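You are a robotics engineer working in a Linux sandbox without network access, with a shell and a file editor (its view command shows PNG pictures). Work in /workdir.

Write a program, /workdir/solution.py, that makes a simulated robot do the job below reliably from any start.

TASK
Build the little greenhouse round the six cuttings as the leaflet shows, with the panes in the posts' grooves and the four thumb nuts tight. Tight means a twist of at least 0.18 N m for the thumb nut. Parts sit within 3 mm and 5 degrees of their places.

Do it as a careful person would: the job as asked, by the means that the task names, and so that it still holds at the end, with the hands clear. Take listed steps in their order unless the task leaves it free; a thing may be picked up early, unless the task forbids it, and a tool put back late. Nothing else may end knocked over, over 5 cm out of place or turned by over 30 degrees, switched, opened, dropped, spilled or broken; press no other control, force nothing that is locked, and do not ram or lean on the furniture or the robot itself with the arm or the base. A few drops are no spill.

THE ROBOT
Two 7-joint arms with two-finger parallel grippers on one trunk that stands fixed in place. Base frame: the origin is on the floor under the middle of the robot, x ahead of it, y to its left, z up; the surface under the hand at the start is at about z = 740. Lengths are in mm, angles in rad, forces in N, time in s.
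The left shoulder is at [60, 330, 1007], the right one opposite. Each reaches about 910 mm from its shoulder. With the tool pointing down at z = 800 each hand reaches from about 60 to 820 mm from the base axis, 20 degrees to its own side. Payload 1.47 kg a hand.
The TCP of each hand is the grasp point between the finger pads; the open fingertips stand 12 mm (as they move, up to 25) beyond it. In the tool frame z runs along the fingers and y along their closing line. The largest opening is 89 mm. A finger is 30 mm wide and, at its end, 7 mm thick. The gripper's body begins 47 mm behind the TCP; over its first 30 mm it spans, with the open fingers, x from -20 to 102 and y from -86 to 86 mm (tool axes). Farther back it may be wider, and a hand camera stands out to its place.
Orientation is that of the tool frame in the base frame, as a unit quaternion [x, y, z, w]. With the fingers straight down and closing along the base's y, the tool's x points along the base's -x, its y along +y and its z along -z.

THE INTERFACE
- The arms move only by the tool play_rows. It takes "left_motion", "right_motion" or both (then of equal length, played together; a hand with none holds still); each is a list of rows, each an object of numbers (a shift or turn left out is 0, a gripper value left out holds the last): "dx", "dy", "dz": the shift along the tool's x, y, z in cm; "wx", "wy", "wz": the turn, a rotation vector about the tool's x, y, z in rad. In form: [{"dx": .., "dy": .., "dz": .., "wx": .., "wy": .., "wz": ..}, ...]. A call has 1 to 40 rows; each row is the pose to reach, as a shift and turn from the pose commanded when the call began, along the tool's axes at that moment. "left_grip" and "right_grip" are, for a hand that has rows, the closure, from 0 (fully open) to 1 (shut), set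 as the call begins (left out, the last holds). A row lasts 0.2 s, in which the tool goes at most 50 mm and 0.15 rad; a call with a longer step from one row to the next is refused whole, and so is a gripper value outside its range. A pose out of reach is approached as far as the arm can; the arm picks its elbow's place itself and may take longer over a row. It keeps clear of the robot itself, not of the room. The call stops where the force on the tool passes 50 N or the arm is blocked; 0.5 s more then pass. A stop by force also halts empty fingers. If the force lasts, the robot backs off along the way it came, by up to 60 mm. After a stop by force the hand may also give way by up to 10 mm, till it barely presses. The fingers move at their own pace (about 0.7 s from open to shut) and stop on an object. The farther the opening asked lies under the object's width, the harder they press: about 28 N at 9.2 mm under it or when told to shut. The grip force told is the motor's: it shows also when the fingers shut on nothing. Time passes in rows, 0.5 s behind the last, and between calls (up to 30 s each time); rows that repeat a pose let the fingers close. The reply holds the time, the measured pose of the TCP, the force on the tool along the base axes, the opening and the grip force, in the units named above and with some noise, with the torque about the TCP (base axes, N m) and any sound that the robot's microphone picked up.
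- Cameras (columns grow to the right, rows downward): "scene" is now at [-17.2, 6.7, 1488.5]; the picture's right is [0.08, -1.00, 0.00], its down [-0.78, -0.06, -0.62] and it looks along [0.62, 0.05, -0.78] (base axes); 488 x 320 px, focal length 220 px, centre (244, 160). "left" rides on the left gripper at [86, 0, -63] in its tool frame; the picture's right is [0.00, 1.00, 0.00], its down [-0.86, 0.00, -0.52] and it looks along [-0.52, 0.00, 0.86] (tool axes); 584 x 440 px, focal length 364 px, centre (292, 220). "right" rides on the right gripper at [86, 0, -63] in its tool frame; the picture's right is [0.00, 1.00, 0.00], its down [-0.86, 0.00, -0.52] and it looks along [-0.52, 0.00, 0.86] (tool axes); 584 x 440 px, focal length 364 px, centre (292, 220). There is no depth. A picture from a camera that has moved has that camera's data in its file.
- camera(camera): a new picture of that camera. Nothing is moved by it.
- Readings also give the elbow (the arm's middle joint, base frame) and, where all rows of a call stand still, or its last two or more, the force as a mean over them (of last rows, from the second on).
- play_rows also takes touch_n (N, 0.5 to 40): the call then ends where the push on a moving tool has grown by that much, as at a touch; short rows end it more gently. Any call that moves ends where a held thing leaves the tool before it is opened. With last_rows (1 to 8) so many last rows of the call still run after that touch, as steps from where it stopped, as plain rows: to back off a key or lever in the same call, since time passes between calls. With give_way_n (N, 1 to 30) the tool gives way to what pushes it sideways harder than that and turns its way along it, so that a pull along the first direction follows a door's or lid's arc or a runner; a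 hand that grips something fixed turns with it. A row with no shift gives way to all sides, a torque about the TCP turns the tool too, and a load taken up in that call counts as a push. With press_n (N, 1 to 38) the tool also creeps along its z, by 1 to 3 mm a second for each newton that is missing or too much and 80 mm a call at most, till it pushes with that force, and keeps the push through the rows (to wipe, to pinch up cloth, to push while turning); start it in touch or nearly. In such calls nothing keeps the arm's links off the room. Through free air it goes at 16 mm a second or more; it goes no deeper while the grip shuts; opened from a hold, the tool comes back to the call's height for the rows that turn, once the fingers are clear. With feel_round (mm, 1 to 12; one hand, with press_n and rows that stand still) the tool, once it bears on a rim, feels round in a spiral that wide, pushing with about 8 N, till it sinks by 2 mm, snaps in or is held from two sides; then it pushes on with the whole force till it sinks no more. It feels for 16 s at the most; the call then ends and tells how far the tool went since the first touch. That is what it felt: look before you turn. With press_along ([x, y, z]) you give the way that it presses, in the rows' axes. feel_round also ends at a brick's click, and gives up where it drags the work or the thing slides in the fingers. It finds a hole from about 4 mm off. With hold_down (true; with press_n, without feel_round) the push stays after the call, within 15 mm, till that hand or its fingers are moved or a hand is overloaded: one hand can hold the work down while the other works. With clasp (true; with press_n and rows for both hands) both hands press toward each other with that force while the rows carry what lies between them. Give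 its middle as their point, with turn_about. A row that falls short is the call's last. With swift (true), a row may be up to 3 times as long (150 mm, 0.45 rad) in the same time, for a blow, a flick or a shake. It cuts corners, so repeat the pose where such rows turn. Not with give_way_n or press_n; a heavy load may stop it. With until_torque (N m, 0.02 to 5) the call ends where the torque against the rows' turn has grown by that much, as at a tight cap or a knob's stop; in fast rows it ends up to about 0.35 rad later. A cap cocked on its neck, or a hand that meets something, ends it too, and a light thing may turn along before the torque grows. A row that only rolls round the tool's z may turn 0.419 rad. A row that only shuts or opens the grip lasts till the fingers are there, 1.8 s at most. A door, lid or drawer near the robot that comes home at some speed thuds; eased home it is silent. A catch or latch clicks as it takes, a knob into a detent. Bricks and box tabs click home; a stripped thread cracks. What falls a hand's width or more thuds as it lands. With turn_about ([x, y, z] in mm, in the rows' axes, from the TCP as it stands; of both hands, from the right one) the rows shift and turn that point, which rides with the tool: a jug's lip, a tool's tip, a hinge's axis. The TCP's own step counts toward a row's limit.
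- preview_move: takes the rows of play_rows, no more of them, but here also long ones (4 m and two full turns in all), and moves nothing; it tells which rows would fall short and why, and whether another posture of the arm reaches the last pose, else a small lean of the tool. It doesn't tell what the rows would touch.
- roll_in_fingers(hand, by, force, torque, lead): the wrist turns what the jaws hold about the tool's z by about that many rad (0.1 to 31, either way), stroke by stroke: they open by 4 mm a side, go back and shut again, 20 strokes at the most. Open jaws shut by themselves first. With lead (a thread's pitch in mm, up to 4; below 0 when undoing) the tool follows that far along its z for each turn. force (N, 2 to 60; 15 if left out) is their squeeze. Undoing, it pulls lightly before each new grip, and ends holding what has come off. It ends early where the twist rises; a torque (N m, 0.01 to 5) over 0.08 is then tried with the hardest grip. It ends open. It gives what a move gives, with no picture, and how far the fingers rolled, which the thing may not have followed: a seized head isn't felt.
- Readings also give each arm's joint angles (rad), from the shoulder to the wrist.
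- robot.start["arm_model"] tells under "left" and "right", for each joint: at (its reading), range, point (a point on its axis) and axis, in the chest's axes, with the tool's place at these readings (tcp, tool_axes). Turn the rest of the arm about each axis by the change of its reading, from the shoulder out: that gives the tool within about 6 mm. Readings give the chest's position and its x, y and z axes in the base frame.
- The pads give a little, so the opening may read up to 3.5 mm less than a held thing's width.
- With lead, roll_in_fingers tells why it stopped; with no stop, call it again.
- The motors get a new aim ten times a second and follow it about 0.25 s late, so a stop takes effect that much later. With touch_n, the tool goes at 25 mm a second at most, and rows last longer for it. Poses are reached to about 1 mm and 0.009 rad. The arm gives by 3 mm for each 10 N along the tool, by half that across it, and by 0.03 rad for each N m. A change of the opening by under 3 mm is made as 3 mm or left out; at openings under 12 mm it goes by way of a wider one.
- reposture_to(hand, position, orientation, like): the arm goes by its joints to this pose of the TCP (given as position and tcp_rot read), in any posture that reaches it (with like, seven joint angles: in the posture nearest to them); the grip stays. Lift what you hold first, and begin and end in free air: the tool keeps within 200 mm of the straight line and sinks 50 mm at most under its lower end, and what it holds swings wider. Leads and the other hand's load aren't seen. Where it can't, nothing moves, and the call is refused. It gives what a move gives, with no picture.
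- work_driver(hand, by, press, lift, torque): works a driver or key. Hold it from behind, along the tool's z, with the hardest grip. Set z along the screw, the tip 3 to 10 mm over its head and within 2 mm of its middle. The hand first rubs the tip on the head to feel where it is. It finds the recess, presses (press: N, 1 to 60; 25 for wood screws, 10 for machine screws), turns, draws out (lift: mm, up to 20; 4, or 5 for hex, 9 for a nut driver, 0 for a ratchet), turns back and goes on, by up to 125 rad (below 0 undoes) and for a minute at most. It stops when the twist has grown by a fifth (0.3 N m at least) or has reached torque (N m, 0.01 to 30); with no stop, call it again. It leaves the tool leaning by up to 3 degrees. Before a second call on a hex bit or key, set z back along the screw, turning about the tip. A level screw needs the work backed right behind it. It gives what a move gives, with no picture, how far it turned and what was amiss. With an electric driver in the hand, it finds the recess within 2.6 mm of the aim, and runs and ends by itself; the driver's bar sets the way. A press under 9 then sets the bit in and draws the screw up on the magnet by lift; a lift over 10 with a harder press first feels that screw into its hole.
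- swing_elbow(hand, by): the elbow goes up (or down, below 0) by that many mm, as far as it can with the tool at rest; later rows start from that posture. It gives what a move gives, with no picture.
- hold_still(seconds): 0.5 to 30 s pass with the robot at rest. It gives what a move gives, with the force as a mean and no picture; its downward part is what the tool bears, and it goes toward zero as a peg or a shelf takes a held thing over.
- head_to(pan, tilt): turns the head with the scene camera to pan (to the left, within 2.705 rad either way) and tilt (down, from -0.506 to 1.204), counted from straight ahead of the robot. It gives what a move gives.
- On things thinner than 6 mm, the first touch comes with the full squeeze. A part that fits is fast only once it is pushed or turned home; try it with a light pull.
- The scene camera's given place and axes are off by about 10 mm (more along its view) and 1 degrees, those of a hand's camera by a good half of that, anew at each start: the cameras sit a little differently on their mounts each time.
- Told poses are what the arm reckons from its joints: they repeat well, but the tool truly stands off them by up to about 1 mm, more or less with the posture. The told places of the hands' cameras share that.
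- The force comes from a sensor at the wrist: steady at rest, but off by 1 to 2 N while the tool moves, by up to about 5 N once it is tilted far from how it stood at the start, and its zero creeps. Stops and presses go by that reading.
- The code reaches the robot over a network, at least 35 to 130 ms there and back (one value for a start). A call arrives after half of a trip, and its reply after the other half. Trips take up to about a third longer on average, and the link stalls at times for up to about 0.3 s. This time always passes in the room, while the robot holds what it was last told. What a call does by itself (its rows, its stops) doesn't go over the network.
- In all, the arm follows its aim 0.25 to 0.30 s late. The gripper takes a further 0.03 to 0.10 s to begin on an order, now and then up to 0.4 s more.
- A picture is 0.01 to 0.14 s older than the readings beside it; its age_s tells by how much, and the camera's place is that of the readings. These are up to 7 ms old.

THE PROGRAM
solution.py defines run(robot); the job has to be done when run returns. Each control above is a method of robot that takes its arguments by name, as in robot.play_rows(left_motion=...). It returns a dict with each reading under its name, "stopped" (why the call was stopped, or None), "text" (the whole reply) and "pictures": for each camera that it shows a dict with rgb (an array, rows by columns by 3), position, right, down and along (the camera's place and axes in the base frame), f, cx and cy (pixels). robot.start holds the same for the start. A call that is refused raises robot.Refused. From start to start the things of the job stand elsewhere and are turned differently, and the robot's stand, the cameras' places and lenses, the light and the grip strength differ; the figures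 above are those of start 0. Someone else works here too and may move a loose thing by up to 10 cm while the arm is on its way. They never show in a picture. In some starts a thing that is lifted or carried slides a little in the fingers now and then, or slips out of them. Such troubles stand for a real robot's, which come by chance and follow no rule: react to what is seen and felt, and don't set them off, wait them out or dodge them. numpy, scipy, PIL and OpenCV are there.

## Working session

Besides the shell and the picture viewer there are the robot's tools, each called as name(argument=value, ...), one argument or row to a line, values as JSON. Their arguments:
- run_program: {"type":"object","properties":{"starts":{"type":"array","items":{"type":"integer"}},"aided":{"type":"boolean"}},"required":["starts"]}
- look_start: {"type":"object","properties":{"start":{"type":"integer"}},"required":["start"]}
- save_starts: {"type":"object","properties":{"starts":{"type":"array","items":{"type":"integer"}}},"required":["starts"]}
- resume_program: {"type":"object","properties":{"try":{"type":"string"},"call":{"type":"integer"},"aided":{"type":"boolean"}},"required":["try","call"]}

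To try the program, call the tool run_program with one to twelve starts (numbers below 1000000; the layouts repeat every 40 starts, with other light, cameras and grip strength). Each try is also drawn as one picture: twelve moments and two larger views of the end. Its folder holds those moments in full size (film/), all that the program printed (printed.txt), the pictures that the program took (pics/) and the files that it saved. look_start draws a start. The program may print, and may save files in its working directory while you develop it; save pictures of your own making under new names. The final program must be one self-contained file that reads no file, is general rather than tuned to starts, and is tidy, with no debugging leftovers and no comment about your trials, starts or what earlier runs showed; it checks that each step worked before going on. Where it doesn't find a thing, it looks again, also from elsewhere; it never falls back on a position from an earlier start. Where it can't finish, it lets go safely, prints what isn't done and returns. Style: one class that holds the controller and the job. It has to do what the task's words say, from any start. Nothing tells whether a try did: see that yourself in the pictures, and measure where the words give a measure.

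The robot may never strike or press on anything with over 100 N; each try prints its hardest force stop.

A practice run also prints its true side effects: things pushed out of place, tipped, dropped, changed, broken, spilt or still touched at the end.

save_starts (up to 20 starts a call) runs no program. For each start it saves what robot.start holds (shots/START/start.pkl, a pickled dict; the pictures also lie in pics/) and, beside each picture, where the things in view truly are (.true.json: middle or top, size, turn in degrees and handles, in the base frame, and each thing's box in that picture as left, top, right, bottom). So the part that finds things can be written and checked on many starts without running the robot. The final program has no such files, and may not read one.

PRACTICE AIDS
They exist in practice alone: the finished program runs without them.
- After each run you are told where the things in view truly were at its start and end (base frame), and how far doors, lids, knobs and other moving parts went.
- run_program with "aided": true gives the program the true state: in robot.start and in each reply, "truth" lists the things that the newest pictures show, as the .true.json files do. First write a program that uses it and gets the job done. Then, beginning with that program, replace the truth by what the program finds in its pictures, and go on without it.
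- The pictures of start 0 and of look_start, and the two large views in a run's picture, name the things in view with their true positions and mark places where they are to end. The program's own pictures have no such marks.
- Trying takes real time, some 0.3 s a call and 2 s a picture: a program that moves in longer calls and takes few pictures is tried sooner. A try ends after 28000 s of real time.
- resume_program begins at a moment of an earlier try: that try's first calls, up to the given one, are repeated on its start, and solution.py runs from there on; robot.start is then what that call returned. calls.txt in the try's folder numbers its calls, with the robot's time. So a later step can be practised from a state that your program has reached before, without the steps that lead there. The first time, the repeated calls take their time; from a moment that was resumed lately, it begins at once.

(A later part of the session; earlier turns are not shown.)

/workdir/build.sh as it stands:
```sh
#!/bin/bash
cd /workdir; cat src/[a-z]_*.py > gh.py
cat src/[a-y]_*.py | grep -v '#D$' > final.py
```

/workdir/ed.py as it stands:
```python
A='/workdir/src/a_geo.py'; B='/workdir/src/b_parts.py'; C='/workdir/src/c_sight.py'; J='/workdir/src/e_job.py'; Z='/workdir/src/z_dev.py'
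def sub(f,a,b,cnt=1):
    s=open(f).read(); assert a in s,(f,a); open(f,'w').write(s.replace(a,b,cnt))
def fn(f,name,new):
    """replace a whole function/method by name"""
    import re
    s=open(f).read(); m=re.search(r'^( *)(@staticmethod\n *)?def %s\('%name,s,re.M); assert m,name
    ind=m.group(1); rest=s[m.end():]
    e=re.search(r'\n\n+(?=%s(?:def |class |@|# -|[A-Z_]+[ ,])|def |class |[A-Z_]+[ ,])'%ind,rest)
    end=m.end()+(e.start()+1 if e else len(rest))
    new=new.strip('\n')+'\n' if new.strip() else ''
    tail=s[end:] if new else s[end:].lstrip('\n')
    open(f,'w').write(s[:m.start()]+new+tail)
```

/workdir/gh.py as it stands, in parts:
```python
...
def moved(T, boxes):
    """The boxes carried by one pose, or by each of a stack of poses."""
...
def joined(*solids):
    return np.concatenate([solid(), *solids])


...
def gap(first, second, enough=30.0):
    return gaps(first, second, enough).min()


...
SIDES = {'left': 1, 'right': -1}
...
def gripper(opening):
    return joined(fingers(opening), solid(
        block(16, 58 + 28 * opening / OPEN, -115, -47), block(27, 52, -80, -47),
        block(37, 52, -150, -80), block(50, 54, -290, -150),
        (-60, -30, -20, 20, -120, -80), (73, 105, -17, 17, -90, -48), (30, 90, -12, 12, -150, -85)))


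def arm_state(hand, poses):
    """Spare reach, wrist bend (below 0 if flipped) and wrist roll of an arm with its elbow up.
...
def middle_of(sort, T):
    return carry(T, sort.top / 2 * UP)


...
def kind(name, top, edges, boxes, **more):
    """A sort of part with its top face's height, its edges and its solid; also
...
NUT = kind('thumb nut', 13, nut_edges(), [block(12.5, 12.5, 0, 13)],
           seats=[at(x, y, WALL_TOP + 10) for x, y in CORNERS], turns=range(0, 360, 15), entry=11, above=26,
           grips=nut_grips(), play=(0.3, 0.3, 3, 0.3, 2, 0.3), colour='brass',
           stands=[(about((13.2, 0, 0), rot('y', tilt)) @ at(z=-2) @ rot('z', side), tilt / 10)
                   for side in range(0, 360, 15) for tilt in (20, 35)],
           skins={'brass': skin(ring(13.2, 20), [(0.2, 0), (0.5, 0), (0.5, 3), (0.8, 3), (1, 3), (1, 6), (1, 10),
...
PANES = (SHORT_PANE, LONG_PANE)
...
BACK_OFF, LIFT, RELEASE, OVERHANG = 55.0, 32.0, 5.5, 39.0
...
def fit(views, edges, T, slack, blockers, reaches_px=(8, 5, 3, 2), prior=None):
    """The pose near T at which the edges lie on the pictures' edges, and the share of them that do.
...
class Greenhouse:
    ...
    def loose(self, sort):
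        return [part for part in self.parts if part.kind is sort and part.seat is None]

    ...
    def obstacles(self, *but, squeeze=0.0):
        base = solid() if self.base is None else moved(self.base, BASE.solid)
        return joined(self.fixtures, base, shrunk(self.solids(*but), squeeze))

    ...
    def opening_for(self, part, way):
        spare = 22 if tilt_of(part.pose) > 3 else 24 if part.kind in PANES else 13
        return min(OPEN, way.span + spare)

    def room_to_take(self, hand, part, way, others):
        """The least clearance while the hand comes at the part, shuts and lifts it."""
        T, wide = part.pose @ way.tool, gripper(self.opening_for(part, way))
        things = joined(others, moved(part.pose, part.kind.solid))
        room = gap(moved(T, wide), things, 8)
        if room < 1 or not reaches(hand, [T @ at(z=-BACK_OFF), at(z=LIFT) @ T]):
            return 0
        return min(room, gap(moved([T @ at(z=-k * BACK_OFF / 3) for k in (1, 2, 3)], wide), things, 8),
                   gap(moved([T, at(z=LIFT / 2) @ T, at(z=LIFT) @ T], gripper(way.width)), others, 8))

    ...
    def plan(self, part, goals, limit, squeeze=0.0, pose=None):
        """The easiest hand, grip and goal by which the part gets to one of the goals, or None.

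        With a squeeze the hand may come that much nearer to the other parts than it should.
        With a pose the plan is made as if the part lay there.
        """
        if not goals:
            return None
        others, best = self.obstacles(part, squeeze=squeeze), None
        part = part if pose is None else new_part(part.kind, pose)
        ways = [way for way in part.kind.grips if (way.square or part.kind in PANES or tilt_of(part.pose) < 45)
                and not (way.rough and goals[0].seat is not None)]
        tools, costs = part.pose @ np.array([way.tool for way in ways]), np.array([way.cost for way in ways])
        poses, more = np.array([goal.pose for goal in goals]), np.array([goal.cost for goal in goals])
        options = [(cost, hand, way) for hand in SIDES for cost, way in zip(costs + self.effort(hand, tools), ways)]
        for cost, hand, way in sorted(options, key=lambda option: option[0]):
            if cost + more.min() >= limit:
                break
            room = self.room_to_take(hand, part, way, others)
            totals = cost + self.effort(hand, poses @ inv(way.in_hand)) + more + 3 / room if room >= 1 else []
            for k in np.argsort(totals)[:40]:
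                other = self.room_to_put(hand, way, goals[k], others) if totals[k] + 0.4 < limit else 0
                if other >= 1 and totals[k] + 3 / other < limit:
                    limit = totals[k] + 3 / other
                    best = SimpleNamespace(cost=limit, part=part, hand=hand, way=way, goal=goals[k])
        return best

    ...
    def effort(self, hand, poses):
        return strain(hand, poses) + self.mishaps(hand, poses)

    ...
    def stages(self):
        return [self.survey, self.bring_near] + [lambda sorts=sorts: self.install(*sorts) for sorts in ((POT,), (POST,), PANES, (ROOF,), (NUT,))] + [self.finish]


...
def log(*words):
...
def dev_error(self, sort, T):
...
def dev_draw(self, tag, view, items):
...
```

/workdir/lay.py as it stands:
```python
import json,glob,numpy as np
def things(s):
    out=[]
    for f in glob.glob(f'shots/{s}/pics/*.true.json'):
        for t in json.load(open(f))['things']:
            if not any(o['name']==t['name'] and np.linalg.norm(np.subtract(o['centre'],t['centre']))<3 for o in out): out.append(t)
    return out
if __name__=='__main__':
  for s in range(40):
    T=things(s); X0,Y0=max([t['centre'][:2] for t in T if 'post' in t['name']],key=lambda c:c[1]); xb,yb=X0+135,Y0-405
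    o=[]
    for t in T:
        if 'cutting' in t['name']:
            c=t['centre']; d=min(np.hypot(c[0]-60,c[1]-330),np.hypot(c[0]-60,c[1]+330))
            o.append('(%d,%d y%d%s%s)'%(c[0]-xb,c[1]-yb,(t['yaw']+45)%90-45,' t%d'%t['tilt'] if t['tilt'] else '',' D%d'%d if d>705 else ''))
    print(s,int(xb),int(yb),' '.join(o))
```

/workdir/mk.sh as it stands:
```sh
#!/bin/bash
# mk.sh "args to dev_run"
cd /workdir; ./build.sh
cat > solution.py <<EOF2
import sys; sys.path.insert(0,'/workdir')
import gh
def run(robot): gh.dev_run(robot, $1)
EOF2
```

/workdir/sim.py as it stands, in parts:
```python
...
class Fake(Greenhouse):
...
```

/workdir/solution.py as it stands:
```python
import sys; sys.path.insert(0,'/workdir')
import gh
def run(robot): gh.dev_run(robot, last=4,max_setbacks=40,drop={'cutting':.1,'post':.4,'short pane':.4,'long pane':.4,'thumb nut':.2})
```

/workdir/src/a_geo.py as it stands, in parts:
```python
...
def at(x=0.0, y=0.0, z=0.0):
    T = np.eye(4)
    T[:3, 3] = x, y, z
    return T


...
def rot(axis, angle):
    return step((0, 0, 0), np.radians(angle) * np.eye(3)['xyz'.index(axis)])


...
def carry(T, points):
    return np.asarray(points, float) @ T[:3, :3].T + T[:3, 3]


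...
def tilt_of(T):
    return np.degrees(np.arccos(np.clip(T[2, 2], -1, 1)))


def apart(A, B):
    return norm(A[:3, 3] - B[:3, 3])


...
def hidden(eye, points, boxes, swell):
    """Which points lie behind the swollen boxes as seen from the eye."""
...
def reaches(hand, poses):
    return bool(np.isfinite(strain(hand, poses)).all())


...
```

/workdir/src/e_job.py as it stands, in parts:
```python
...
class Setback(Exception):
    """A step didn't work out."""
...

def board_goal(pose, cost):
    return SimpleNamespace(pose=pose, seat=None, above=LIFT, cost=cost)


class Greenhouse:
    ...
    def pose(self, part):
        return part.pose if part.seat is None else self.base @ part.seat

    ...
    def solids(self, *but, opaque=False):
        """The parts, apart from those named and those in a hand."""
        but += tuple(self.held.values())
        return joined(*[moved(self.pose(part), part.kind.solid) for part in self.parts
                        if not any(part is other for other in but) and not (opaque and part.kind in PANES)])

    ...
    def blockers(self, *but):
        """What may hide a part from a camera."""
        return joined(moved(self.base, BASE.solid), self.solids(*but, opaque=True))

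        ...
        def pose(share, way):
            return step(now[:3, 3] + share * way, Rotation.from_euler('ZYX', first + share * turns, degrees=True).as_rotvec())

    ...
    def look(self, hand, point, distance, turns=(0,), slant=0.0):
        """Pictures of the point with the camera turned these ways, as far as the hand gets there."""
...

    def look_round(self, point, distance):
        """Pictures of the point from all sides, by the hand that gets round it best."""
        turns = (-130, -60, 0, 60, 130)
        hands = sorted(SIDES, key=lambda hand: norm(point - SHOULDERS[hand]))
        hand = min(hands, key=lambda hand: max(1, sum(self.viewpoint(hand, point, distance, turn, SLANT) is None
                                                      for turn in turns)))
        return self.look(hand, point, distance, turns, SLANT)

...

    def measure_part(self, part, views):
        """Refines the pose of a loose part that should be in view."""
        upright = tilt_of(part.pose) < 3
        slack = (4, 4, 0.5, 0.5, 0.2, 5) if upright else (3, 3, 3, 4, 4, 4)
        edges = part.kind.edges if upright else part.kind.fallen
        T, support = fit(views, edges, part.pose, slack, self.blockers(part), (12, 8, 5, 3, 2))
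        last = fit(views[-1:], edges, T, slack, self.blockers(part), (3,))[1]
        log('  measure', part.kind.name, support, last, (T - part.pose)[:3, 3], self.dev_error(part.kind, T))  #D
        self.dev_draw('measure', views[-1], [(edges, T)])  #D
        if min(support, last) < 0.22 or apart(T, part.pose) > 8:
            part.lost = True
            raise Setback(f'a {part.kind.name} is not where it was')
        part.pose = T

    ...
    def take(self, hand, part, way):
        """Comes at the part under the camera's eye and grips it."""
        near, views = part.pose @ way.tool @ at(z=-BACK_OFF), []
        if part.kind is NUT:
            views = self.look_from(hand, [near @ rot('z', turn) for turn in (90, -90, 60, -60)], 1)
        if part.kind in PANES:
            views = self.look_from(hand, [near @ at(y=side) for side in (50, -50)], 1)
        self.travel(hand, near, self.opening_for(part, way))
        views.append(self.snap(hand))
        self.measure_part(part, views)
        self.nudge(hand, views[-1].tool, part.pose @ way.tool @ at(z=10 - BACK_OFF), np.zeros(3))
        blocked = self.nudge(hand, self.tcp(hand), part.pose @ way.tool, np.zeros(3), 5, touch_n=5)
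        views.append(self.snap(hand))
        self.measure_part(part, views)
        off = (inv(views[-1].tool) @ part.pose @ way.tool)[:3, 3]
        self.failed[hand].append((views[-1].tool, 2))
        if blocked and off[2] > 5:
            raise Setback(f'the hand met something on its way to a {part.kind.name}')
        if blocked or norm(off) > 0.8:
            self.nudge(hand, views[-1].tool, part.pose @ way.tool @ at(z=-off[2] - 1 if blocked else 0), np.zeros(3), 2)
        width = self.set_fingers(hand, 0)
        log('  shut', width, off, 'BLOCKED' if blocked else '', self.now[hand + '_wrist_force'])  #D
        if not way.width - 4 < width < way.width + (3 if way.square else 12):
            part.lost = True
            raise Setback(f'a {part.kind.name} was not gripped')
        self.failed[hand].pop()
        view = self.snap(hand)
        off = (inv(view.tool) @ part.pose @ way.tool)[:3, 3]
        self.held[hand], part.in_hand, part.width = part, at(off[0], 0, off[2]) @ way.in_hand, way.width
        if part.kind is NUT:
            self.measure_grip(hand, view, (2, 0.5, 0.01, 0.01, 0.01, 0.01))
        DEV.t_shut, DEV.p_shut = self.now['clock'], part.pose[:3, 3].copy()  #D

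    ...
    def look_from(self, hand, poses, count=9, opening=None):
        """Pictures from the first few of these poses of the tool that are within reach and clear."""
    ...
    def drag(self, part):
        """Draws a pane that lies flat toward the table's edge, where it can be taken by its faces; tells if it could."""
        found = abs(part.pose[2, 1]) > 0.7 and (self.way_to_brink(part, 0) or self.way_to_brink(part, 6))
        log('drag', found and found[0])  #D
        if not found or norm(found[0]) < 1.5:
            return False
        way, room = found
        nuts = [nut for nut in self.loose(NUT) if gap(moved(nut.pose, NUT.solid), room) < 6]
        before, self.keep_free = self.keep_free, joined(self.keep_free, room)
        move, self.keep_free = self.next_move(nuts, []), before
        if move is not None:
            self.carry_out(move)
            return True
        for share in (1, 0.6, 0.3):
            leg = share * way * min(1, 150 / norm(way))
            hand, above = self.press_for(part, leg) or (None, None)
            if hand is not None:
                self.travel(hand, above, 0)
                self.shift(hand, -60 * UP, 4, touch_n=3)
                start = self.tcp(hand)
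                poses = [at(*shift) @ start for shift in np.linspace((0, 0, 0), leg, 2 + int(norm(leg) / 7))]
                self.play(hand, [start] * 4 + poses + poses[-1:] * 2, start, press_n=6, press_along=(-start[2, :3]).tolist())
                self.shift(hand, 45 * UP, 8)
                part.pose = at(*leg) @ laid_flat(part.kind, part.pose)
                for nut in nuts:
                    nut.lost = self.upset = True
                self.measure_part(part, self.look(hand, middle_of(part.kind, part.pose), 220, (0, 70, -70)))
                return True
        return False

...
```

```bash
cd /workdir; sed -n 175,492p src/c_sight.py | grep -n "^def " ; sed -n '/^def fallen_guesses/,/^def survey_board/p' src/c_sight.py | head -130
```

```text
3:def clear_mask(view, boxes=solid()):
14:def match_top(views, edges, z, low, high, turns, pitch):
38:def peaks(score, count, radius):
49:def top_guesses(views, edges, low, high, turns, pitch, count, floor=BOARD_Z):
58:def colour_mask(view, colour):
70:def colour_map(views, colour, corner, size, pitch, known=solid()):
80:def colour_guesses(views, sort, low, high, known, floors=(0,)):
93:def evidence(views, sort, known):
99:def coverage(signs, turns, places):
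111:def likeness(signs, T):
117:def tumble_guesses(signs, sort, place, random):
139:def fit_tumbled(views, sort, place, known, blockers, random):
148:def edge_field(view):
155:def edginess(views, points, ways):
167:def segments(view):
175:def space_lines(views, low, high, known, count):
202:def core(sort):
207:def fallen_guesses(views, sort, low, high, known):
225:def fit_fallen(views, sort, place, known, blockers):
235:def spot_base(view):
247:def solve_mount(views, sightings):
274:def seeing(views, point, count=5):
281:def standing(views, sort, low, high, known, blockers, strayed):
304:def survey_board(views, base):
def fallen_guesses(views, sort, low, high, known):
    """Poses of a part between low and high, turned any way, in which its edges run along those in the pictures."""
    turns, guesses = np.array([rot('x', angle) for angle in range(0, 360, 3)]), []
    for a, b in space_lines(views, low, high, known, 12):
        line = step((a + b) / 2, Rotation.align_vectors([b - a], [(1, 0, 0)])[0].as_rotvec())
        poses = np.concatenate([line @ rot('z', way) @ at(x=slide) @ turns @ inv(spine) for way in (0, 180)
                                for spine, half in sort.spines
                                for slide in np.arange(-half - 3, half + 4, 5) if abs(slide) + norm(b - a) / 2 < half + 9]
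                               + [np.zeros((0, 4, 4))])
        poses = poses[bottoms(poses, sort.solid) > TABLE_Z - 6] if len(poses) else poses
        if len(poses):
            axes = poses[:, :3, :3].transpose(0, 2, 1)
            scores = edginess(seeing(views, (a + b) / 2), sort.wire[:, :3] @ axes + poses[:, None, :3, 3], sort.wire[:, 3:6] @ axes)
            free = (k for k in np.argsort(-scores)[:40] if gap(moved(poses[k], core(sort)), known) > -6)
            guesses += [(scores[k], poses[k]) for k in itertools.islice(free, 1) if scores[k] > 0.25]
    return sorted(guesses, key=lambda guess: -guess[0])


def fit_fallen(views, sort, place, known, blockers):
    """The pose of a straight-edged part near the place that may lie any way, and how well it shows."""
    fits = [(at(*place), 0, 0)]
    for score, T in fallen_guesses(views, sort, place[:2] - 130, place[:2] + 130, known)[:5]:
        for turn in range(0, 360, 90 if sort is POST else 360):
            pose, support = fit(views, sort.fallen, righted(sort, T) @ rot('z', turn), (4, 4, 4, 5, 5, 5), blockers)
            fits += [(pose, support, score)] * bool(gap(moved(pose, core(sort)), known) > -5.5)
    return max(fits, key=lambda found: found[1] + found[2])


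def spot_base(view):
    """Rough places of the base in the scene picture: wooden oblongs with the blue board round them."""
    corner, pitch = np.array([300.0, -600.0, BOARD_Z + 12]), 4.0
    warm = plan_view(view, sum(chroma(view.image)), corner, (175, 300), pitch)
    wood, blue = (np.clip(0.5 + 8 * (way * (warm - np.median(warm)) - 0.12), 0, 1) for way in (1, -1))
    inner, outer = (62, 48), (82, 68)
    share = np.prod(inner) / np.prod(outer)
    border = (cv2.blur(blue, outer) - share * cv2.blur(blue, inner)) / (1 - share)
    return [at(corner[0] + i * pitch, corner[1] + j * pitch, BOARD_Z)
            for i, j in peaks(cv2.blur(wood, inner) * border - 0.12, 2, 50)]


def solve_mount(views, sightings):
    """The camera's offset on its mount, from several sightings of the base and from the open fingers.

    Also gives the base's pose and how well the sightings agree, in mm.
    """
    marks = np.array([(x, y, z) for x, y in CORNERS for z in (BASE_TOP, 80)])
    tips = np.array([(0, OPEN / 2, 8), (0, -OPEN / 2, 8)])
    in_camera = [carry(inv(view.pose) @ T, marks) for view, T in zip(views, sightings)]
    first = levelled(sightings[0], BOARD_Z)
    slack = np.array([7, 7, 7, 0.012, 0.012, 0.012, 100, 100, 0.7, 0.002, 0.002, 1])

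    def misses(x, tips_seen):
        mount, places = step(x[:3], x[3:6]), carry(first @ step(x[6:9], x[9:]), marks)
        rows = [np.ravel(carry(view.told @ mount, q) - places) / 1.5 for view, q in zip(views, in_camera)]
        if tips_seen is not None:
            rows.append(np.ravel(carry(LENS @ mount, tips_seen) - tips) / 0.05)
        return np.concatenate([x / slack] + rows)

    best = least_squares(misses, np.zeros(12), x_scale=slack, loss='soft_l1', args=(None,))
    lens = LENS @ step(best.x[:3], best.x[3:6])
    from_tool = [SimpleNamespace(**{**vars(view), 'pose': lens, 'fingers': solid()}) for view in views]
    T, support = fit(from_tool, FINGER_EDGES, at(), (1, 1, 1, 0.3, 0.3, 0.3), solid(), (8, 6, 3, 2))
    if support > 0.5:
        best = least_squares(misses, best.x, x_scale=slack, args=(carry(inv(lens) @ T, tips),))
    return step(best.x[:3], best.x[3:6]), first @ step(best.x[6:9], best.x[9:]), 1.5 * best.fun[12:].std()


def seeing(views, point, count=5):
    """The nearest views that have the point in clear sight."""
    def clear(view):
        return in_frame(view, project(view, point)[0], 20) and not hidden(view.pose[:3, 3], point[None], view.fingers, 6)[0]
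    return sorted(filter(clear, views), key=lambda view: norm(view.pose[:3, 3] - point))[:count]


def standing(views, sort, low, high, known, blockers, strayed):
    """Poses and support of all between low and high that looks like that sort of part standing upright.

    It stands on the board, but a post that has strayed may also stand on the roof or the base.
    """
    count = len(sort.seats) + 4
    if sort is POT or sort is NUT:
        guesses = []
        for place in colour_guesses(views, sort, low, high, known):
            near, turns = seeing(views, place), range(0, 90, 6) if sort is POT else [0]
            guesses += [T for T in top_guesses(near, sort.signs, place[:2] - 45, place[:2] + 45, turns, 1.0, 2)
                        if norm(T[:2, 3] - place[:2]) < 20]
    elif sort is POST:
        guesses = [T @ rot('z', turn) for floor in ((0, ROOF.top, BASE_TOP) if strayed else (0,))
                   for T in top_guesses(views, sort.signs, low, high, range(0, 90, 8), 1.0, count, BOARD_Z + floor)
                   for turn in range(0, 360, 90)]
    else:
        guesses = top_guesses(views, sort.signs, low, high, range(0, 180, 2), 2.0, count)
    fits = [fit(seeing(views, middle_of(sort, T)), sort.signs, T, (6, 6, 0.7, 0.3, 0.3, 10), blockers, (5, 3, 2))
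            for T in guesses]
    return sorted(fits, key=lambda found: -found[1])


def survey_board(views, base):
```

```bash
cd /workdir; grep -E "SLIP|DROP|TRUE|SETBACK|move |add|measure short|drag|route|at seat" runs/046_start263/log.txt | awk '$1>600 && $1<1125' | grep -v "add short pane False" | cut -c1-150 | tail -45; awk '$1>=2130 && $1<2160' runs/046_start263/log.txt | cut -c1-160
```

```text
613 1097s move short pane right seat lean 0 1.06 0.00 [-14.19 -300. 0.44] 0.13 [-0.18 -103. 23.24]
621 1105s  measure short pane 0.69 0.76 [-0.1 -0.61 -0.53] err [0.2 0.8 -1.3] yaw 0 tilt 0/0
624 1110s  measure short pane 0.66 0.61 [-0.34 -0.08 -0.03] err [0. 0.8 -1.4] yaw 0 tilt 0/0
627 1112s  route low 24 harm 61 [36 46 46 46 16 49 99 149]
630 1120s DROP short pane [-45.86 -166.55 32.97] 0.36
630 1120s SETBACK a short pane was dropped
636 1129s TRUE [([513.0, -211.0, 762.0], 17.0, 80)]
660 1177s  add short pane True [-38.02 -221.43 4.73] 79.98 err [-0.1 0.3 -1.2] yaw 0 tilt 80/80
660 1177s drag [-60. -30. 0.]
670 1205s  measure short pane 0.33 0.34 [-3.39 6.24 -1.36] err [-31.4 -6.6 -0.6] yaw 0 tilt 90/90
670 1205s drag [-83.85 0. 0.]
681 1235s  measure short pane 0.39 0.40 [1.78 0.19 -0.6] err [-29.3 -6.4 -0.2] yaw 0 tilt 90/90
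681 1235s move short pane right park 0 lean 0 15.37 8.00 [-183.48 -245.76 1.96] 90.08 [-14.58 -300.08 1.06]
687 1248s  measure short pane 0.16 0.16 [-0.52 -0.15 -0.64] err [-30.2 -6.6 -0.4] yaw 1 tilt 90/90
687 1248s SETBACK a short pane is not where it was
692 1258s TRUE [([400.0, -227.0, 750.0], 13.0, 90)]
714 1300s  add short pane True [-155.05 -238.47 1.81] 90.45 err [-0.9 0.7 -0.7] yaw 0 tilt 90/90
714 1300s move short pane right park 0 lean 45 26.51 13.00 [-155.05 -238.47 1.81] 90.45 [-14.65 -299.94 1.11]
716 1306s  measure short pane 0.31 0.32 [-1.14 -1.48 -0.94] err [-2.7 -1. 0.1] yaw 1 tilt 88/90
719 1311s  measure short pane 0.33 0.35 [-1.1 0.35 0.63] err [-3.7 -0.6 0.3] yaw 1 tilt 89/90
722 1314s  route low 64 harm 111 [16 16 16 36 47 48 44 20 20 20 19 19 17 16 17 19 20 21 26 36 40 36]
725 1322s DROP short pane [-174.54 -241.97 63.7] 88.90
725 1322s SETBACK a short pane was dropped
732 1336s TRUE [([218.0, -246.0, 1.0], -178.0, 90)]
827 1504s  add short pane True [95.18 43.64 24.26] 7.57 err far
827 1504s move short pane right park 0 lean 0 1.20 0.00 [95.18 43.64 24.26] 7.57 [-14.75 -299.9 0.92]
833 1516s  measure short pane 0.28 0.42 [-0.64 -0.51 1.21] err far
836 1520s  measure short pane 0.17 0.27 [0.65 -0.43 -1.94] err far
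836 1520s SETBACK a short pane is not where it was
842 1530s TRUE []
967 1767s move short pane right seat lean 0 1.06 0.00 [30.49 -299.89 0.22] 0.18 [-0.26 -103. 22.97]
976 1781s  measure short pane 0.71 0.77 [-0.03 -0.95 0.28] err [0.4 0.4 -0.5] yaw 0 tilt 0/0
979 1785s  measure short pane 0.65 0.61 [-0.92 -0.28 0.43] err [-0.2 0.2 -0.] yaw -0 tilt 0/0
982 1787s  route low 22 harm 50 [36 46 46 46 31 49 124 149]
985 1796s DROP short pane [-9.02 -164.39 100.15] 0.11
985 1796s SETBACK a short pane was dropped
991 1805s TRUE [([554.0, -194.0, 764.0], 14.0, 77)]
1013 1846s  add short pane True [0.36 -204.48 4.52] 77.50 err [0. 0.4 -1.5] yaw -0 tilt 78/77
1106 2019s drag [-120. -60. 0.]
1119 2057s  measure short pane 0.32 0.35 [-7.48 8.79 -1.17] err [-33.6 -5. -0.5] yaw 0 tilt 90/90
1119 2057s SETBACK a short pane is not where it was
1124 2066s TRUE [([464.0, -239.0, 750.0], 9.0, 90)]
2130 3913s  base 0.63 [-0.21 -0.09 0.15] [565.02 -33.35 747.98] -0.16
2130 3913s TRUE [([565.0, -137.0, 818.0], 0.0, 180)]
2141 3933s  at seat short pane 0.66 [0. 0.08 -0.03] [-0.17 0.02 0.22]
2143 3940s  unwind right [-150.11 46.18 139.97 125.02 -27.62 93.11 -2.01]
2153 3961s  unwind right [-131.89 58.61 135.1 122.78 -38.1 103.3 10.31]
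2157 3971s  study short pane 5 [3.6 -103.65 72.03] 0.49 0.31
2157 3971s  add short pane False [7.32 -100.98 21.64] 1.08 err [7.2 1.8 -1.4] yaw -0 tilt 1/180
```

```bash
cd /workdir; cat > /tmp/e.py <<'EOF'
from ed import *
fn(J,'measure_part','''    def measure_part(self, part, views, enough=0.22):
        """Refines the pose of a loose part that should be in view.

        The last view has to show it too, unless that sees it edge on or through a pane, which may glare.
        """
        upright = tilt_of(part.pose) < 3
        slack = (4, 4, 0.5, 0.5, 0.2, 5) if upright else (3, 3, 3, 4, 4, 4)
        edges = part.kind.edges if upright else part.kind.fallen
        T, support = fit(views, edges, part.pose, slack, self.blockers(part), (12, 8, 5, 3, 2))
        last = fit(views[-1:], edges, T, slack, self.blockers(part), (3,))[1]
        veiled = hidden(views[-1].pose[:3, 3], carry(T, edges[:, :3]), self.solids(part), 0).mean() > 0.4
        log('  measure', part.kind.name, support, last, veiled, (T - part.pose)[:3, 3], self.dev_error(part.kind, T))  #D
        self.dev_draw('measure', views[-1], [(edges, T)])  #D
        if support < enough or apart(T, part.pose) > 8 or last < enough and not (veiled or lies_flat(part)):
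            part.lost = True
            raise Setback(f'a {part.kind.name} is not where it was')
        part.pose = T
''')
sub(J,'''def board_goal(pose, cost):''','''def lies_flat(part):
    return part.kind in PANES and abs(part.pose[2, 1]) > 0.7


def board_goal(pose, cost):''')
sub(J,'''        near, views = part.pose @ way.tool @ at(z=-BACK_OFF), []
        if part.kind is NUT:
            views = self.look_from(hand, [near @ rot('z', turn) for turn in (90, -90, 60, -60)], 1)
        if part.kind in PANES:
''','''        near, views = part.pose @ way.tool @ at(z=-BACK_OFF), []
        self.failed[hand].append((part.pose @ way.tool, 2))
        if part.kind is NUT:
            views = self.look_from(hand, [near @ rot('z', turn) for turn in (90, -90, 60, -60)], 1)
        elif lies_flat(part):
            views = self.look_down(hand, part)
        elif part.kind in PANES:
''')
sub(J,'''        self.failed[hand].append((views[-1].tool, 2))
''','')
sub(J,'''        self.failed[hand].pop()
''','''        self.failed[hand] = [failure for failure in self.failed[hand] if failure is not attempt]
''')
sub(J,'''        self.failed[hand].append((part.pose @ way.tool, 2))
''','''        attempt = (part.pose @ way.tool, 2)
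        self.failed[hand].append(attempt)
''')
sub(J,'''found = abs(part.pose[2, 1]) > 0.7 and (''','''found = lies_flat(part) and (''')
sub(J,'''self.measure_part(part, self.look(hand, middle_of(part.kind, part.pose), 220, (0, 70, -70)))''','''self.measure_part(part, self.look_down(hand, part), 0.5)''')
sub(J,'''    def look_round(self, point, distance):''','''    def look_down(self, hand, part):
        return self.look(hand, middle_of(part.kind, part.pose), 220, (0, 70, -70))

    def look_round(self, point, distance):''')
EOF
python3 /tmp/e.py; sed -n '/^def hidden/,/^def /p' src/a_geo.py; sed -n '/^def arm_state/,/^def glide/p' src/a_geo.py; cat t16.py; sed -n '/def look(self/,/def look_down/p' src/e_job.py
```

```text
def hidden(eye, points, boxes, swell):
    """Which points lie behind the swollen boxes as seen from the eye."""
    start = np.einsum('mki,mi->mk', boxes[:, 1:4], eye - boxes[:, 0])
    way = np.einsum('mki,ni->nmk', boxes[:, 1:4], points - eye) + 1e-9
    half = np.maximum(boxes[:, 4] + swell, 0.1)
    a, b = (-half - start) / way, (half - start) / way
    enter, leave = np.minimum(a, b).max(2), np.maximum(a, b).min(2)
    return ((enter < leave) & (enter < 1) & (leave > 0)).any(1)


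# ---------------------------------------------------------------- the robot

SIDES = {'left': 1, 'right': -1}
SHOULDERS = {hand: np.array([60.0, 330.0 * side, 1007.0]) for hand, side in SIDES.items()}
UPPER_ARM, FOREARM, FOREARM_KINK = 297.7, 351.2, np.radians(12.75)
WRIST_OFFSET, WRIST_TO_TCP = 76.0, 247.0
OPEN = 88.7
DOWN = np.diag([1.0, -1.0, -1.0, 1.0])       # fingers down, with the hand's camera on the far side
SLANT = 31.15
LENS = at(86.2, 0, -63.3) @ rot('y', -SLANT) @ rot('z', 90)       # a hand's camera in the tool's frame
REST_POSTURE = np.radians([-30, -32, 0, 127, 0, 84, -32]).tolist()
NADIR = rot('z', -90) @ DOWN                 # a camera that looks down, with the far side on top


def fingertip(opening):
def arm_state(hand, poses):
    """Spare reach, wrist bend (below 0 if flipped) and wrist roll of an arm with its elbow up.

    The spare reach also runs out where the wrist comes near the trunk or the other shoulder.
    """
    poses = np.reshape(poses, (-1, 4, 4))
    z = poses[:, :3, 2]
    flange = poses[:, :3, 3] - WRIST_TO_TCP * z - SHOULDERS[hand]
    outward = unit(flange - dot(flange, z)[:, None] * z)
    spare = UPPER_ARM + FOREARM - norm(flange - WRIST_OFFSET * outward, axis=1)
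    for _ in range(3):
        wrist = flange - WRIST_OFFSET * outward
        span, line = norm(wrist, axis=1, keepdims=True), unit(wrist)
        up = unit([0, 0, 1] - line[:, 2:] * line)
        cosine = (FOREARM ** 2 + span ** 2 - UPPER_ARM ** 2) / (2 * FOREARM * span)
        dip = np.arccos(np.clip(cosine, -1, 1)) + FOREARM_KINK
        forearm = line * np.cos(dip) - up * np.sin(dip)
        outward = unit(forearm - dot(forearm, z)[:, None] * z)
    inside = -up * np.cos(dip) - line * np.sin(dip)
    bend = np.degrees(np.arccos(dot(forearm, z)))
    bend[dot(inside, z) < -0.25 * np.sin(np.radians(bend))] *= -1
    roll = np.degrees(np.arctan2(dot(np.cross(poses[:, :3, 0], outward), z), dot(poses[:, :3, 0], outward)))
    aloof = np.minimum(np.hypot(flange[:, 0], 0.65 * (flange[:, 1] + 2 * SHOULDERS[hand][1])) - 126, flange[:, 0] - 20)
    return np.where(aloof < 40, np.minimum(spare, aloof), spare), bend, roll


def strain(hand, poses):
    """How awkward each pose is for the arm; infinite at or near a joint's limit."""
    spare, bend, roll = arm_state(hand, poses)
    within = (spare > 5) & (spare < 450) & (bend > 22) & (bend < 158) & (abs(roll) < 145)
    lean = np.degrees(np.arccos(np.clip(-np.reshape(poses, (-1, 16))[:, 10], -1, 1)))
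    cramped = np.maximum(0, np.maximum(35 - spare, (spare - 340) / 2))
    return np.where(within, (cramped / 30) ** 2 + (roll / 120) ** 4 + (lean / 25) ** 2, np.inf)


def reaches(hand, poses):
    return bool(np.isfinite(strain(hand, poses)).all())


def glide(hand, A, B, stride, turn, roll):
import sim,gh
from gh import *
from builtins import print
j=sim.Fake(28)
try:
    for st in j.stages()[1:-1]: st()
except Exception as e: print(e)
for n in j.loose(NUT): print(n.pose[:3,3]-j.base[:3,3],tilt_of(n.pose),n.parked)
print(len(j.free_seats(NUT)),[s[:3,3] for s in j.free_seats(NUT)])
import pickle; j.random=None
n=j.loose(NUT)[0]; others=j.obstacles(n)
tools=n.pose@np.array([w.tool for w in NUT.grips])
for h in SIDES:
  c=j.effort(h,tools); ks=np.nonzero(np.isfinite(c))[0]
  R=sorted([(j.room_to_take(h,n,NUT.grips[k],others),k) for k in ks])[-6:]
  print(h,len(ks),[(round(r,1),NUT.grips[k].lean,round(c[k],1),tools[k][:3,2]) for r,k in R])
ok=[k for k in range(len(tools)) if gap(moved(tools[k],gripper(j.opening_for(n,NUT.grips[k]))),joined(others,moved(n.pose,NUT.solid)),8)>=1]
for k in ok[:400:12]: print(NUT.grips[k].lean,tools[k][:3,2],np.ravel(arm_state('left',tools[k])),np.ravel(arm_state('right',tools[k])))
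    def look(self, hand, point, distance, turns=(0,), slant=0.0):
        """Pictures of the point with the camera turned these ways, as far as the hand gets there."""
        views = []
        for turn in turns:
            T = self.viewpoint(hand, np.array(point, float), distance, turn, slant)
            try:
                if T is not None:
                    self.travel(hand, T, OPEN)
                    views.append(self.snap(hand))
            except Setback:
                pass
        return views

    def look_down(self, hand, part):
```

```bash
cd /workdir; ./build.sh; time python3 t16.py 2>&1 | tail -30 | cut -c1-260
```

```text
no hand can take the next part
[-206.43  341.     -0.35] 59.00000000000001 0
1 [array([-75., 103., 127.])]
left 420 [(0, 45, np.float64(18.9), array([ 0.96, -0.18,  0.22])), (0, 45, np.float64(19.1), array([ 0.96, -0.18,  0.22])), (0, 45, np.float64(19.2), array([ 0.96, -0.18,  0.22])), (0, 45, np.float64(19.0), array([ 0.96, -0.18,  0.22])), (0, 45, np.float64(19.
right 59 [(0, -45, np.float64(1.7), array([ 0.29,  0.35, -0.89])), (0, -45, np.float64(1.7), array([ 0.29,  0.35, -0.89])), (0, -45, np.float64(1.7), array([ 0.29,  0.35, -0.89])), (0, -45, np.float64(1.7), array([ 0.29,  0.35, -0.89])), (0, -45, np.float64(1.
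0 [ 0.86  0.   -0.52] [ 531.98  -57.84 -179.04] [ -42.51   73.98 -105.  ]
30 [ 1.    0.   -0.02] [ -0.13  95.11 144.05] [ -72.75   87.98 -119.74]
-30 [ 0.48  0.   -0.87] [ 524.93   -9.43 -170.67] [-29.9   70.59 -85.6 ]
-45 [ 0.24  0.   -0.97] [476.27   6.37 -91.57] [-47.66  73.39 -75.5 ]
-30 [ 0.49 -0.13 -0.86] [ 513.61  -15.72 -118.72] [-65.14  79.19 -73.18]
30 [ 0.49  0.13 -0.86] [532.42  -6.62 -25.66] [ 2.59 58.44 79.29]
45 [ 0.25  0.18 -0.95] [505.51  -7.69 -81.01] [ 1.28 58.18 93.17]
20 [ 0.63  0.   -0.78] [533.98 -21.11  13.5 ] [-23.53  70.61  87.6 ]
30 [ 0.48  0.   -0.87] [532.96  -9.86  10.9 ] [-27.63  70.82  93.56]
45 [ 0.24  0.   -0.97] [473.49   6.48 100.87] [-48.63  73.64 104.79]
-45 [ 0.97 -0.    0.24] [  8.03 104.66 -42.47] [-73.83  96.64  56.1 ]
45 [ 0.25 -0.18 -0.95] [462.05  17.99 118.99] [-95.4   84.85 113.17]
-45 [ 0.25  0.18 -0.95] [502.01  -7.68  96.44] [  0.84  58.81 -86.33]
real	0m42.473s
user	0m42.150s
sys	0m0.126s
```

```bash
cd /workdir; cat > t16.py <<'EOF'
import sim,gh
from gh import *
from builtins import print
np.set_printoptions(precision=1,suppress=True,linewidth=200)
j=sim.Fake(28)
try:
    for st in j.stages()[1:-1]: st()
except Exception as e: print(e)
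n=j.loose(NUT)[0]; others=j.obstacles(n)
print(n.pose)
tools=n.pose@np.array([w.tool for w in NUT.grips])
for h in SIDES:
  c=j.effort(h,tools); ks=np.nonzero(np.isfinite(c))[0]
  rows=[]
  for k in ks:
    w=NUT.grips[k]; T=tools[k]
    g=gap(moved(T,gripper(j.opening_for(n,w))),joined(others,moved(n.pose,NUT.solid)),8)
    if g>-3: rows.append((g,k))
  print(h,len(ks),len(rows))
  for g,k in sorted(rows)[::-1][:25]:
    T=tools[k]
    print(round(g,1),NUT.grips[k].lean,round(c[k],1),T[:3,2]*100,T[:3,3]-247*T[:3,2],[np.ravel(arm_state(h,X)) for X in (T,T@at(z=-BACK_OFF),at(z=LIFT)@T)])
EOF
python3 t16.py 2>&1 | tail -60 | cut -c1-220; sed -n '/^NUT = /,/^[A-Z_]* = /p' src/b_parts.py; grep -n "BACK_OFF\|^LIFT\|PATIENCE" src/b_parts.py
```

```text
no hand can take the next part
[[  0.5   0.   -0.9 358.6]
 [  0.    1.    0.  406. ]
 [  0.9   0.    0.5 748.7]
 [  0.    0.    0.    1. ]]
left 420 66
5.8 -45 18.1 [97.  -0.  24.2] [ 88.  406.  698.4] [array([  8. , 104.7, -42.5]), array([-45.3,  89.3, -38.4]), array([  8. , 104.7, -40.9])]
5.8 45 19.8 [97.   0.  24.2] [ 88.  406.  698.4] [array([  8. , 104.7, 137.5]), array([-45.3,  89.3, 141.6]), array([  8. , 104.7, 139.1])]
4.7 -30 13.6 [100.   -0.   -1.7] [ 85.9 406.  764.4] [array([  5.9,  96.7, -35.4]), array([-49.1,  81.4, -35.4]), array([  5.9,  96.1, -31. ])]
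4.7 30 15.7 [100.    0.   -1.7] [ 85.9 406.  764.4] [array([  5.9,  96.7, 144.6]), array([-49.1,  81.4, 144.6]), array([  5.9,  96.1, 149. ])]
1.9 30 15.2 [ 99.1 -12.9  -3.2] [ 85.1 438.3 772.1] [array([  5.1,  90.9, 138.2]), array([-49.4,  80.8, 140.1]), array([  5.1,  90.5, 143.2])]
1.9 -30 13.4 [ 99.1 -12.9  -3.2] [ 85.1 438.3 772.1] [array([  5.1,  90.9, -41.8]), array([-49.4,  80.8, -39.9]), array([  5.1,  90.5, -36.8])]
1.8 -45 18.1 [97.  -0.  24.2] [ 89.  406.  694.5] [array([  9. , 104.9, -42.6]), array([-44.4,  89.5, -38.6]), array([  9. , 105. , -41.1])]
1.8 -45 17.9 [97.  -0.  24.2] [ 91.9 406.  695.2] [array([ 11.9, 105.8, -42.6]), array([-41.5,  90.3, -39.1]), array([ 11.9, 105.9, -41. ])]
1.8 45 19.8 [97.   0.  24.2] [ 89.  406.  694.5] [array([  9. , 104.9, 137.4]), array([-44.4,  89.5, 141.4]), array([  9. , 105. , 138.9])]
1.8 45 19.6 [97.   0.  24.2] [ 91.9 406.  695.2] [array([ 11.9, 105.8, 137.4]), array([-41.5,  90.3, 140.9]), array([ 11.9, 105.9, 139. ])]
1.8 -45 18.3 [97.  -0.  24.2] [ 86.1 406.  693.8] [array([  6.1, 104.1, -42.6]), array([-47.3,  88.8, -38.2]), array([  6.1, 104.2, -41.1])]
1.8 45 20.0 [97.   0.  24.2] [ 86.1 406.  693.8] [array([  6.1, 104.1, 137.4]), array([-47.3,  88.8, 141.8]), array([  6.1, 104.2, 138.9])]
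0.3 45 19.1 [ 95.8 -18.3  22.1] [ 91.2 453.2 703.7] [array([ 11.2,  99.5, 134. ]), array([-41.4,  90.7, 137.7]), array([ 11.2,  99.8, 136.2])]
0.3 -45 17.5 [95.8 18.3 22.1] [ 91.2 358.8 703.7] [array([ 11.2, 111.5, -38.6]), array([-41.4,  83. , -33.5]), array([ 11.2, 111.5, -37.6])]
0.3 -45 17.6 [ 95.8 -18.3  22.1] [ 91.2 453.2 703.7] [array([ 11.2,  99.5, -46. ]), array([-41.4,  90.7, -42.3]), array([ 11.2,  99.8, -43.8])]
0.3 45 19.5 [95.8 18.3 22.1] [ 91.2 358.8 703.7] [array([ 11.2, 111.5, 141.4]), array([-41.4,  83. , 146.5]), array([ 11.2, 111.5, 142.4])]
0.2 30 10.4 [ 87.1 -43.3 -23.2] [113.3 518.5 820.2] [array([ 33.3,  75.9, 121. ]), array([-14.6,  74.8, 125.1]), array([ 33.3,  76.3, 127.2])]
0.2 -30 9.4 [ 87.1 -43.3 -23.2] [113.3 518.5 820.2] [array([ 33.3,  75.9, -59. ]), array([-14.6,  74.8, -54.9]), array([ 33.3,  76.3, -52.8])]
-0.9 30 12.2 [ 92.4 -35.4 -14.3] [ 99.5 497.9 797.1] [array([ 19.5,  81.1, 126.4]), array([-31.4,  77.6, 129.9]), array([ 19.5,  81.2, 132.1])]
-0.9 -30 11.0 [ 92.4 -35.4 -14.3] [ 99.5 497.9 797.1] [array([ 19.5,  81.1, -53.6]), array([-31.4,  77.6, -50.1]), array([ 19.5,  81.2, -47.9])]
-1.2 20 8.9 [ 89.4 -29.6 -33.7] [111.  480.  847.6] [array([ 31. ,  71.8, 119.4]), array([-18.2,  69.8, 124.1]), array([ 31. ,  70.3, 128. ])]
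-1.2 -20 8.0 [ 89.4 -29.6 -33.7] [111.  480.  847.6] [array([ 31. ,  71.8, -60.6]), array([-18.2,  69.8, -55.9]), array([ 31. ,  70.3, -52. ])]
-1.2 30 10.4 [ 87.1 -43.3 -23.2] [114.8 523.8 815.8] [array([ 34.8,  75.9, 120.9]), array([-13.1,  74.8, 124.9]), array([ 34.8,  76.3, 126.9])]
-1.2 -30 9.4 [ 87.1 -43.3 -23.2] [114.8 523.8 815.8] [array([ 34.8,  75.9, -59.1]), array([-13.1,  74.8, -55.1]), array([ 34.8,  76.3, -53.1])]
-1.2 45 9.5 [ 60.6 -70.7 -36.4] [182.  588.4 854.7] [array([399.7,  70.5, 118.3]), array([382.5,  74.1, 122.5]), array([412.6,  72.6, 123.4])]
right 59 26
0.8 45 1.4 [ 29.1  35.4 -88.9] [266.2 312.3 993.5] [array([41.4, 30. , 76.8]), array([66.5, 29.8, 75.5]), array([42.9, 32.5, 78.1])]
0.8 -45 1.7 [ 29.1  35.4 -88.9] [266.2 312.3 993.5] [array([  41.4,   30. , -103.2]), array([  66.5,   29.8, -104.5]), array([  42.9,   32.5, -101.9])]
0.8 -45 1.7 [ 29.1  35.4 -88.9] [272.6 309.8 994.6] [array([  41.7,   29.9, -102.4]), array([  66.8,   29.7, -103.7]), array([  43.2,   32.4, -101.1])]
0.8 45 1.4 [ 29.1  35.4 -88.9] [272.6 309.8 994.6] [array([41.7, 29.9, 77.6]), array([66.8, 29.7, 76.3]), array([43.2, 32.4, 78.9])]
0.3 -30 3.5 [ 51.9  25.  -81.7] [204.8 341.  972.4] [array([  18.9,   40.9, -125.3]), array([  -9.8,   41.5, -127.9]), array([  18.9,   42.7, -123.3])]
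0.3 -30 3.2 [ 51.9  25.  -81.7] [216.2 335.  977.8] [array([  30.2,   39.9, -124.7]), array([   1.7,   40.7, -127.1]), array([  30.2,   41.8, -122.6])]
0.3 -30 3.3 [ 51.9  25.  -81.7] [210.5 338.  975.1] [array([  24.5,   40.4, -125. ]), array([  -4. ,   41.1, -127.5]), array([  24.5,   42.2, -122.9])]
0.3 30 2.1 [ 51.9  25.  -81.7] [216.2 335.  977.8] [array([30.2, 39.9, 55.3]), array([ 1.7, 40.7, 52.9]), array([30.2, 41.8, 57.4])]
0.3 30 2.3 [ 51.9  25.  -81.7] [204.8 341.  972.4] [array([18.9, 40.9, 54.7]), array([-9.8, 41.5, 52.1]), array([18.9, 42.7, 56.7])]
0.3 30 2.1 [ 51.9  25.  -81.7] [210.5 338.  975.1] [array([24.5, 40.4, 55. ]), array([-4. , 41.1, 52.5]), array([24.5, 42.2, 57.1])]
-2.0 45 1.4 [ 29.1  35.4 -88.9] [263.4 314.8 990.2] [array([39.7, 30.2, 76.4]), array([65. , 29.9, 75. ]), array([41.4, 32.6, 77.7])]
-2.0 -45 1.7 [ 29.1  35.4 -88.9] [263.4 314.8 990.2] [array([  39.7,   30.2, -103.6]), array([  65. ,   29.9, -105. ]), array([  41.4,   32.6, -102.3])]
-2.0 -45 1.7 [ 29.1  35.4 -88.9] [267.1 313.4 990.8] [array([  39.9,   30.1, -103.1]), array([  65.2,   29.8, -104.5]), array([  41.6,   32.6, -101.8])]
-2.0 -45 1.7 [ 29.1  35.4 -88.9] [273.5 310.9 991.9] [array([  40.2,   29.9, -102.3]), array([  65.6,   29.6, -103.6]), array([  41.9,   32.4, -101. ])]
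-2.0 45 1.4 [ 29.1  35.4 -88.9] [267.1 313.4 990.8] [array([39.9, 30.1, 76.9]), array([65.2, 29.8, 75.5]), array([41.6, 32.6, 78.2])]
-2.0 45 1.4 [ 29.1  35.4 -88.9] [273.5 310.9 991.9] [array([40.2, 29.9, 77.7]), array([65.6, 29.6, 76.4]), array([41.9, 32.4, 79. ])]
-2.6 -30 3.4 [ 51.9  25.  -81.7] [206.3 341.8 969.9] [array([  20.5,   40.9, -125. ]), array([  -8.2,   41.5, -127.8]), array([  20.5,   42.7, -123.1])]
-2.6 -30 3.5 [ 51.9  25.  -81.7] [203.1 343.5 968.4] [array([  17.3,   41.2, -125.2]), array([ -11.5,   41.7, -128. ]), array([  17.3,   42.9, -123.3])]
-2.6 -30 3.1 [ 51.9  25.  -81.7] [221.  334.  976.8] [array([  33.9,   39.7, -124.3]), array([   6.6,   40.4, -126.8]), array([  35. ,   41.5, -122.2])]
-2.6 -30 3.2 [ 51.9  25.  -81.7] [217.7 335.7 975.3] [array([  31.8,   39.9, -124.5]), array([   3.3,   40.6, -127.1]), array([  31.8,   41.7, -122.4])]
-2.6 -30 3.2 [ 51.9  25.  -81.7] [212.  338.7 972.6] [array([  26.1,   40.4, -124.8]), array([  -2.5,   41. , -127.4]), array([  26.1,   42.2, -122.8])]
-2.6 30 2.0 [ 51.9  25.  -81.7] [221.  334.  976.8] [array([33.9, 39.7, 55.7]), array([ 6.6, 40.4, 53.2]), array([35. , 41.5, 57.8])]
-2.6 30 2.3 [ 51.9  25.  -81.7] [206.3 341.8 969.9] [array([20.5, 40.9, 55. ]), array([-8.2, 41.5, 52.2]), array([20.5, 42.7, 56.9])]
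-2.6 30 2.1 [ 51.9  25.  -81.7] [212.  338.7 972.6] [array([26.1, 40.4, 55.2]), array([-2.5, 41. , 52.6]), array([26.1, 42.2, 57.2])]
-2.6 30 2.4 [ 51.9  25.  -81.7] [203.1 343.5 968.4] [array([17.3, 41.2, 54.8]), array([-11.5,  41.7,  52. ]), array([17.3, 42.9, 56.7])]
NUT = kind('thumb nut', 13, nut_edges(), [block(12.5, 12.5, 0, 13)],
           seats=[at(x, y, WALL_TOP + 10) for x, y in CORNERS], turns=range(0, 360, 15), entry=11, above=26,
           grips=nut_grips(), play=(0.3, 0.3, 3, 0.3, 2, 0.3), colour='brass',
           stands=[(about((13.2, 0, 0), rot('y', tilt)) @ at(z=-2) @ rot('z', side), tilt / 10)
                   for side in range(0, 360, 15) for tilt in (20, 35)],
           skins={'brass': skin(ring(13.2, 20), [(0.2, 0), (0.5, 0), (0.5, 3), (0.8, 3), (1, 3), (1, 6), (1, 10),
                                                 (1, 13), (0.8, 13), (0.5, 13), (0.2, 13)])})
PANES = (SHORT_PANE, LONG_PANE)
330:BACK_OFF, LIFT, RELEASE, OVERHANG = 55.0, 32.0, 5.5, 39.0
332:PATIENCE = 10
```

```bash
cd /workdir; cat > /tmp/e.py <<'EOF'
from ed import *
sub(J,'''        if room < 1 or not reaches(hand, [T @ at(z=-BACK_OFF), at(z=LIFT) @ T]):
            return 0
''','''        if room < 0 or not reaches(hand, [T @ at(z=-BACK_OFF), at(z=LIFT) @ T]):
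            return -np.inf
''')
sub(J,'''room = self.room_to_take(hand, part, way, others)
''','''room = self.room_to_take(hand, part, way, others) + squeeze / 4
''')
EOF
python3 /tmp/e.py; ./build.sh; V=1 python3 sim.py 28 2>&1 | tail -12 | cut -c1-200; ./mk.sh "max_setbacks=25"; cat solution.py
```

```text
move roof left seat lean 0 1.28 0.00 [44. 390. 0.] 0.00 [0. 0. 117.]
 route low 25 harm 86 [16 16 66 121 156 156 156 156 152]
move thumb nut left seat lean 0 2.75 0.00 [-5.28 -202.59 0.] 0.00 [75. 103. 127.]
 route low 21 harm 65 [26 86 146 146 166 166 156]
move thumb nut right seat lean 0 3.62 0.00 [-178.12 -425.46 0.] 0.00 [75. -103. 127.]
 route low 24 harm 64 [16 16 26 36 36 76 126 156]
move thumb nut left seat lean 0 4.43 0.00 [52.8 -179.18 0.] 0.00 [-75. -103. 127.]
 route low 16 harm 43 [16 36 86 136 156 153]
move thumb nut right park 20 lean 45 14.79 7.50 [-206.43 341. -0.35] 59.00 [-178.27 280.77 2.64]
move thumb nut left seat lean 0 3.66 0.00 [-178.27 280.77 0.] 0.00 [-75. 103. 127.]
 route low 25 harm 63 [16 16 16 16 26 76 113 156 153]
28 (565,65) c_r-80:14 c*0l35:8 Sr0:1 Sr15:2 Lr0:2 Lr-5:3 Rl0:1 n*19r45:15 48s
import sys; sys.path.insert(0,'/workdir')
import gh
def run(robot): gh.dev_run(robot, max_setbacks=25)
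```

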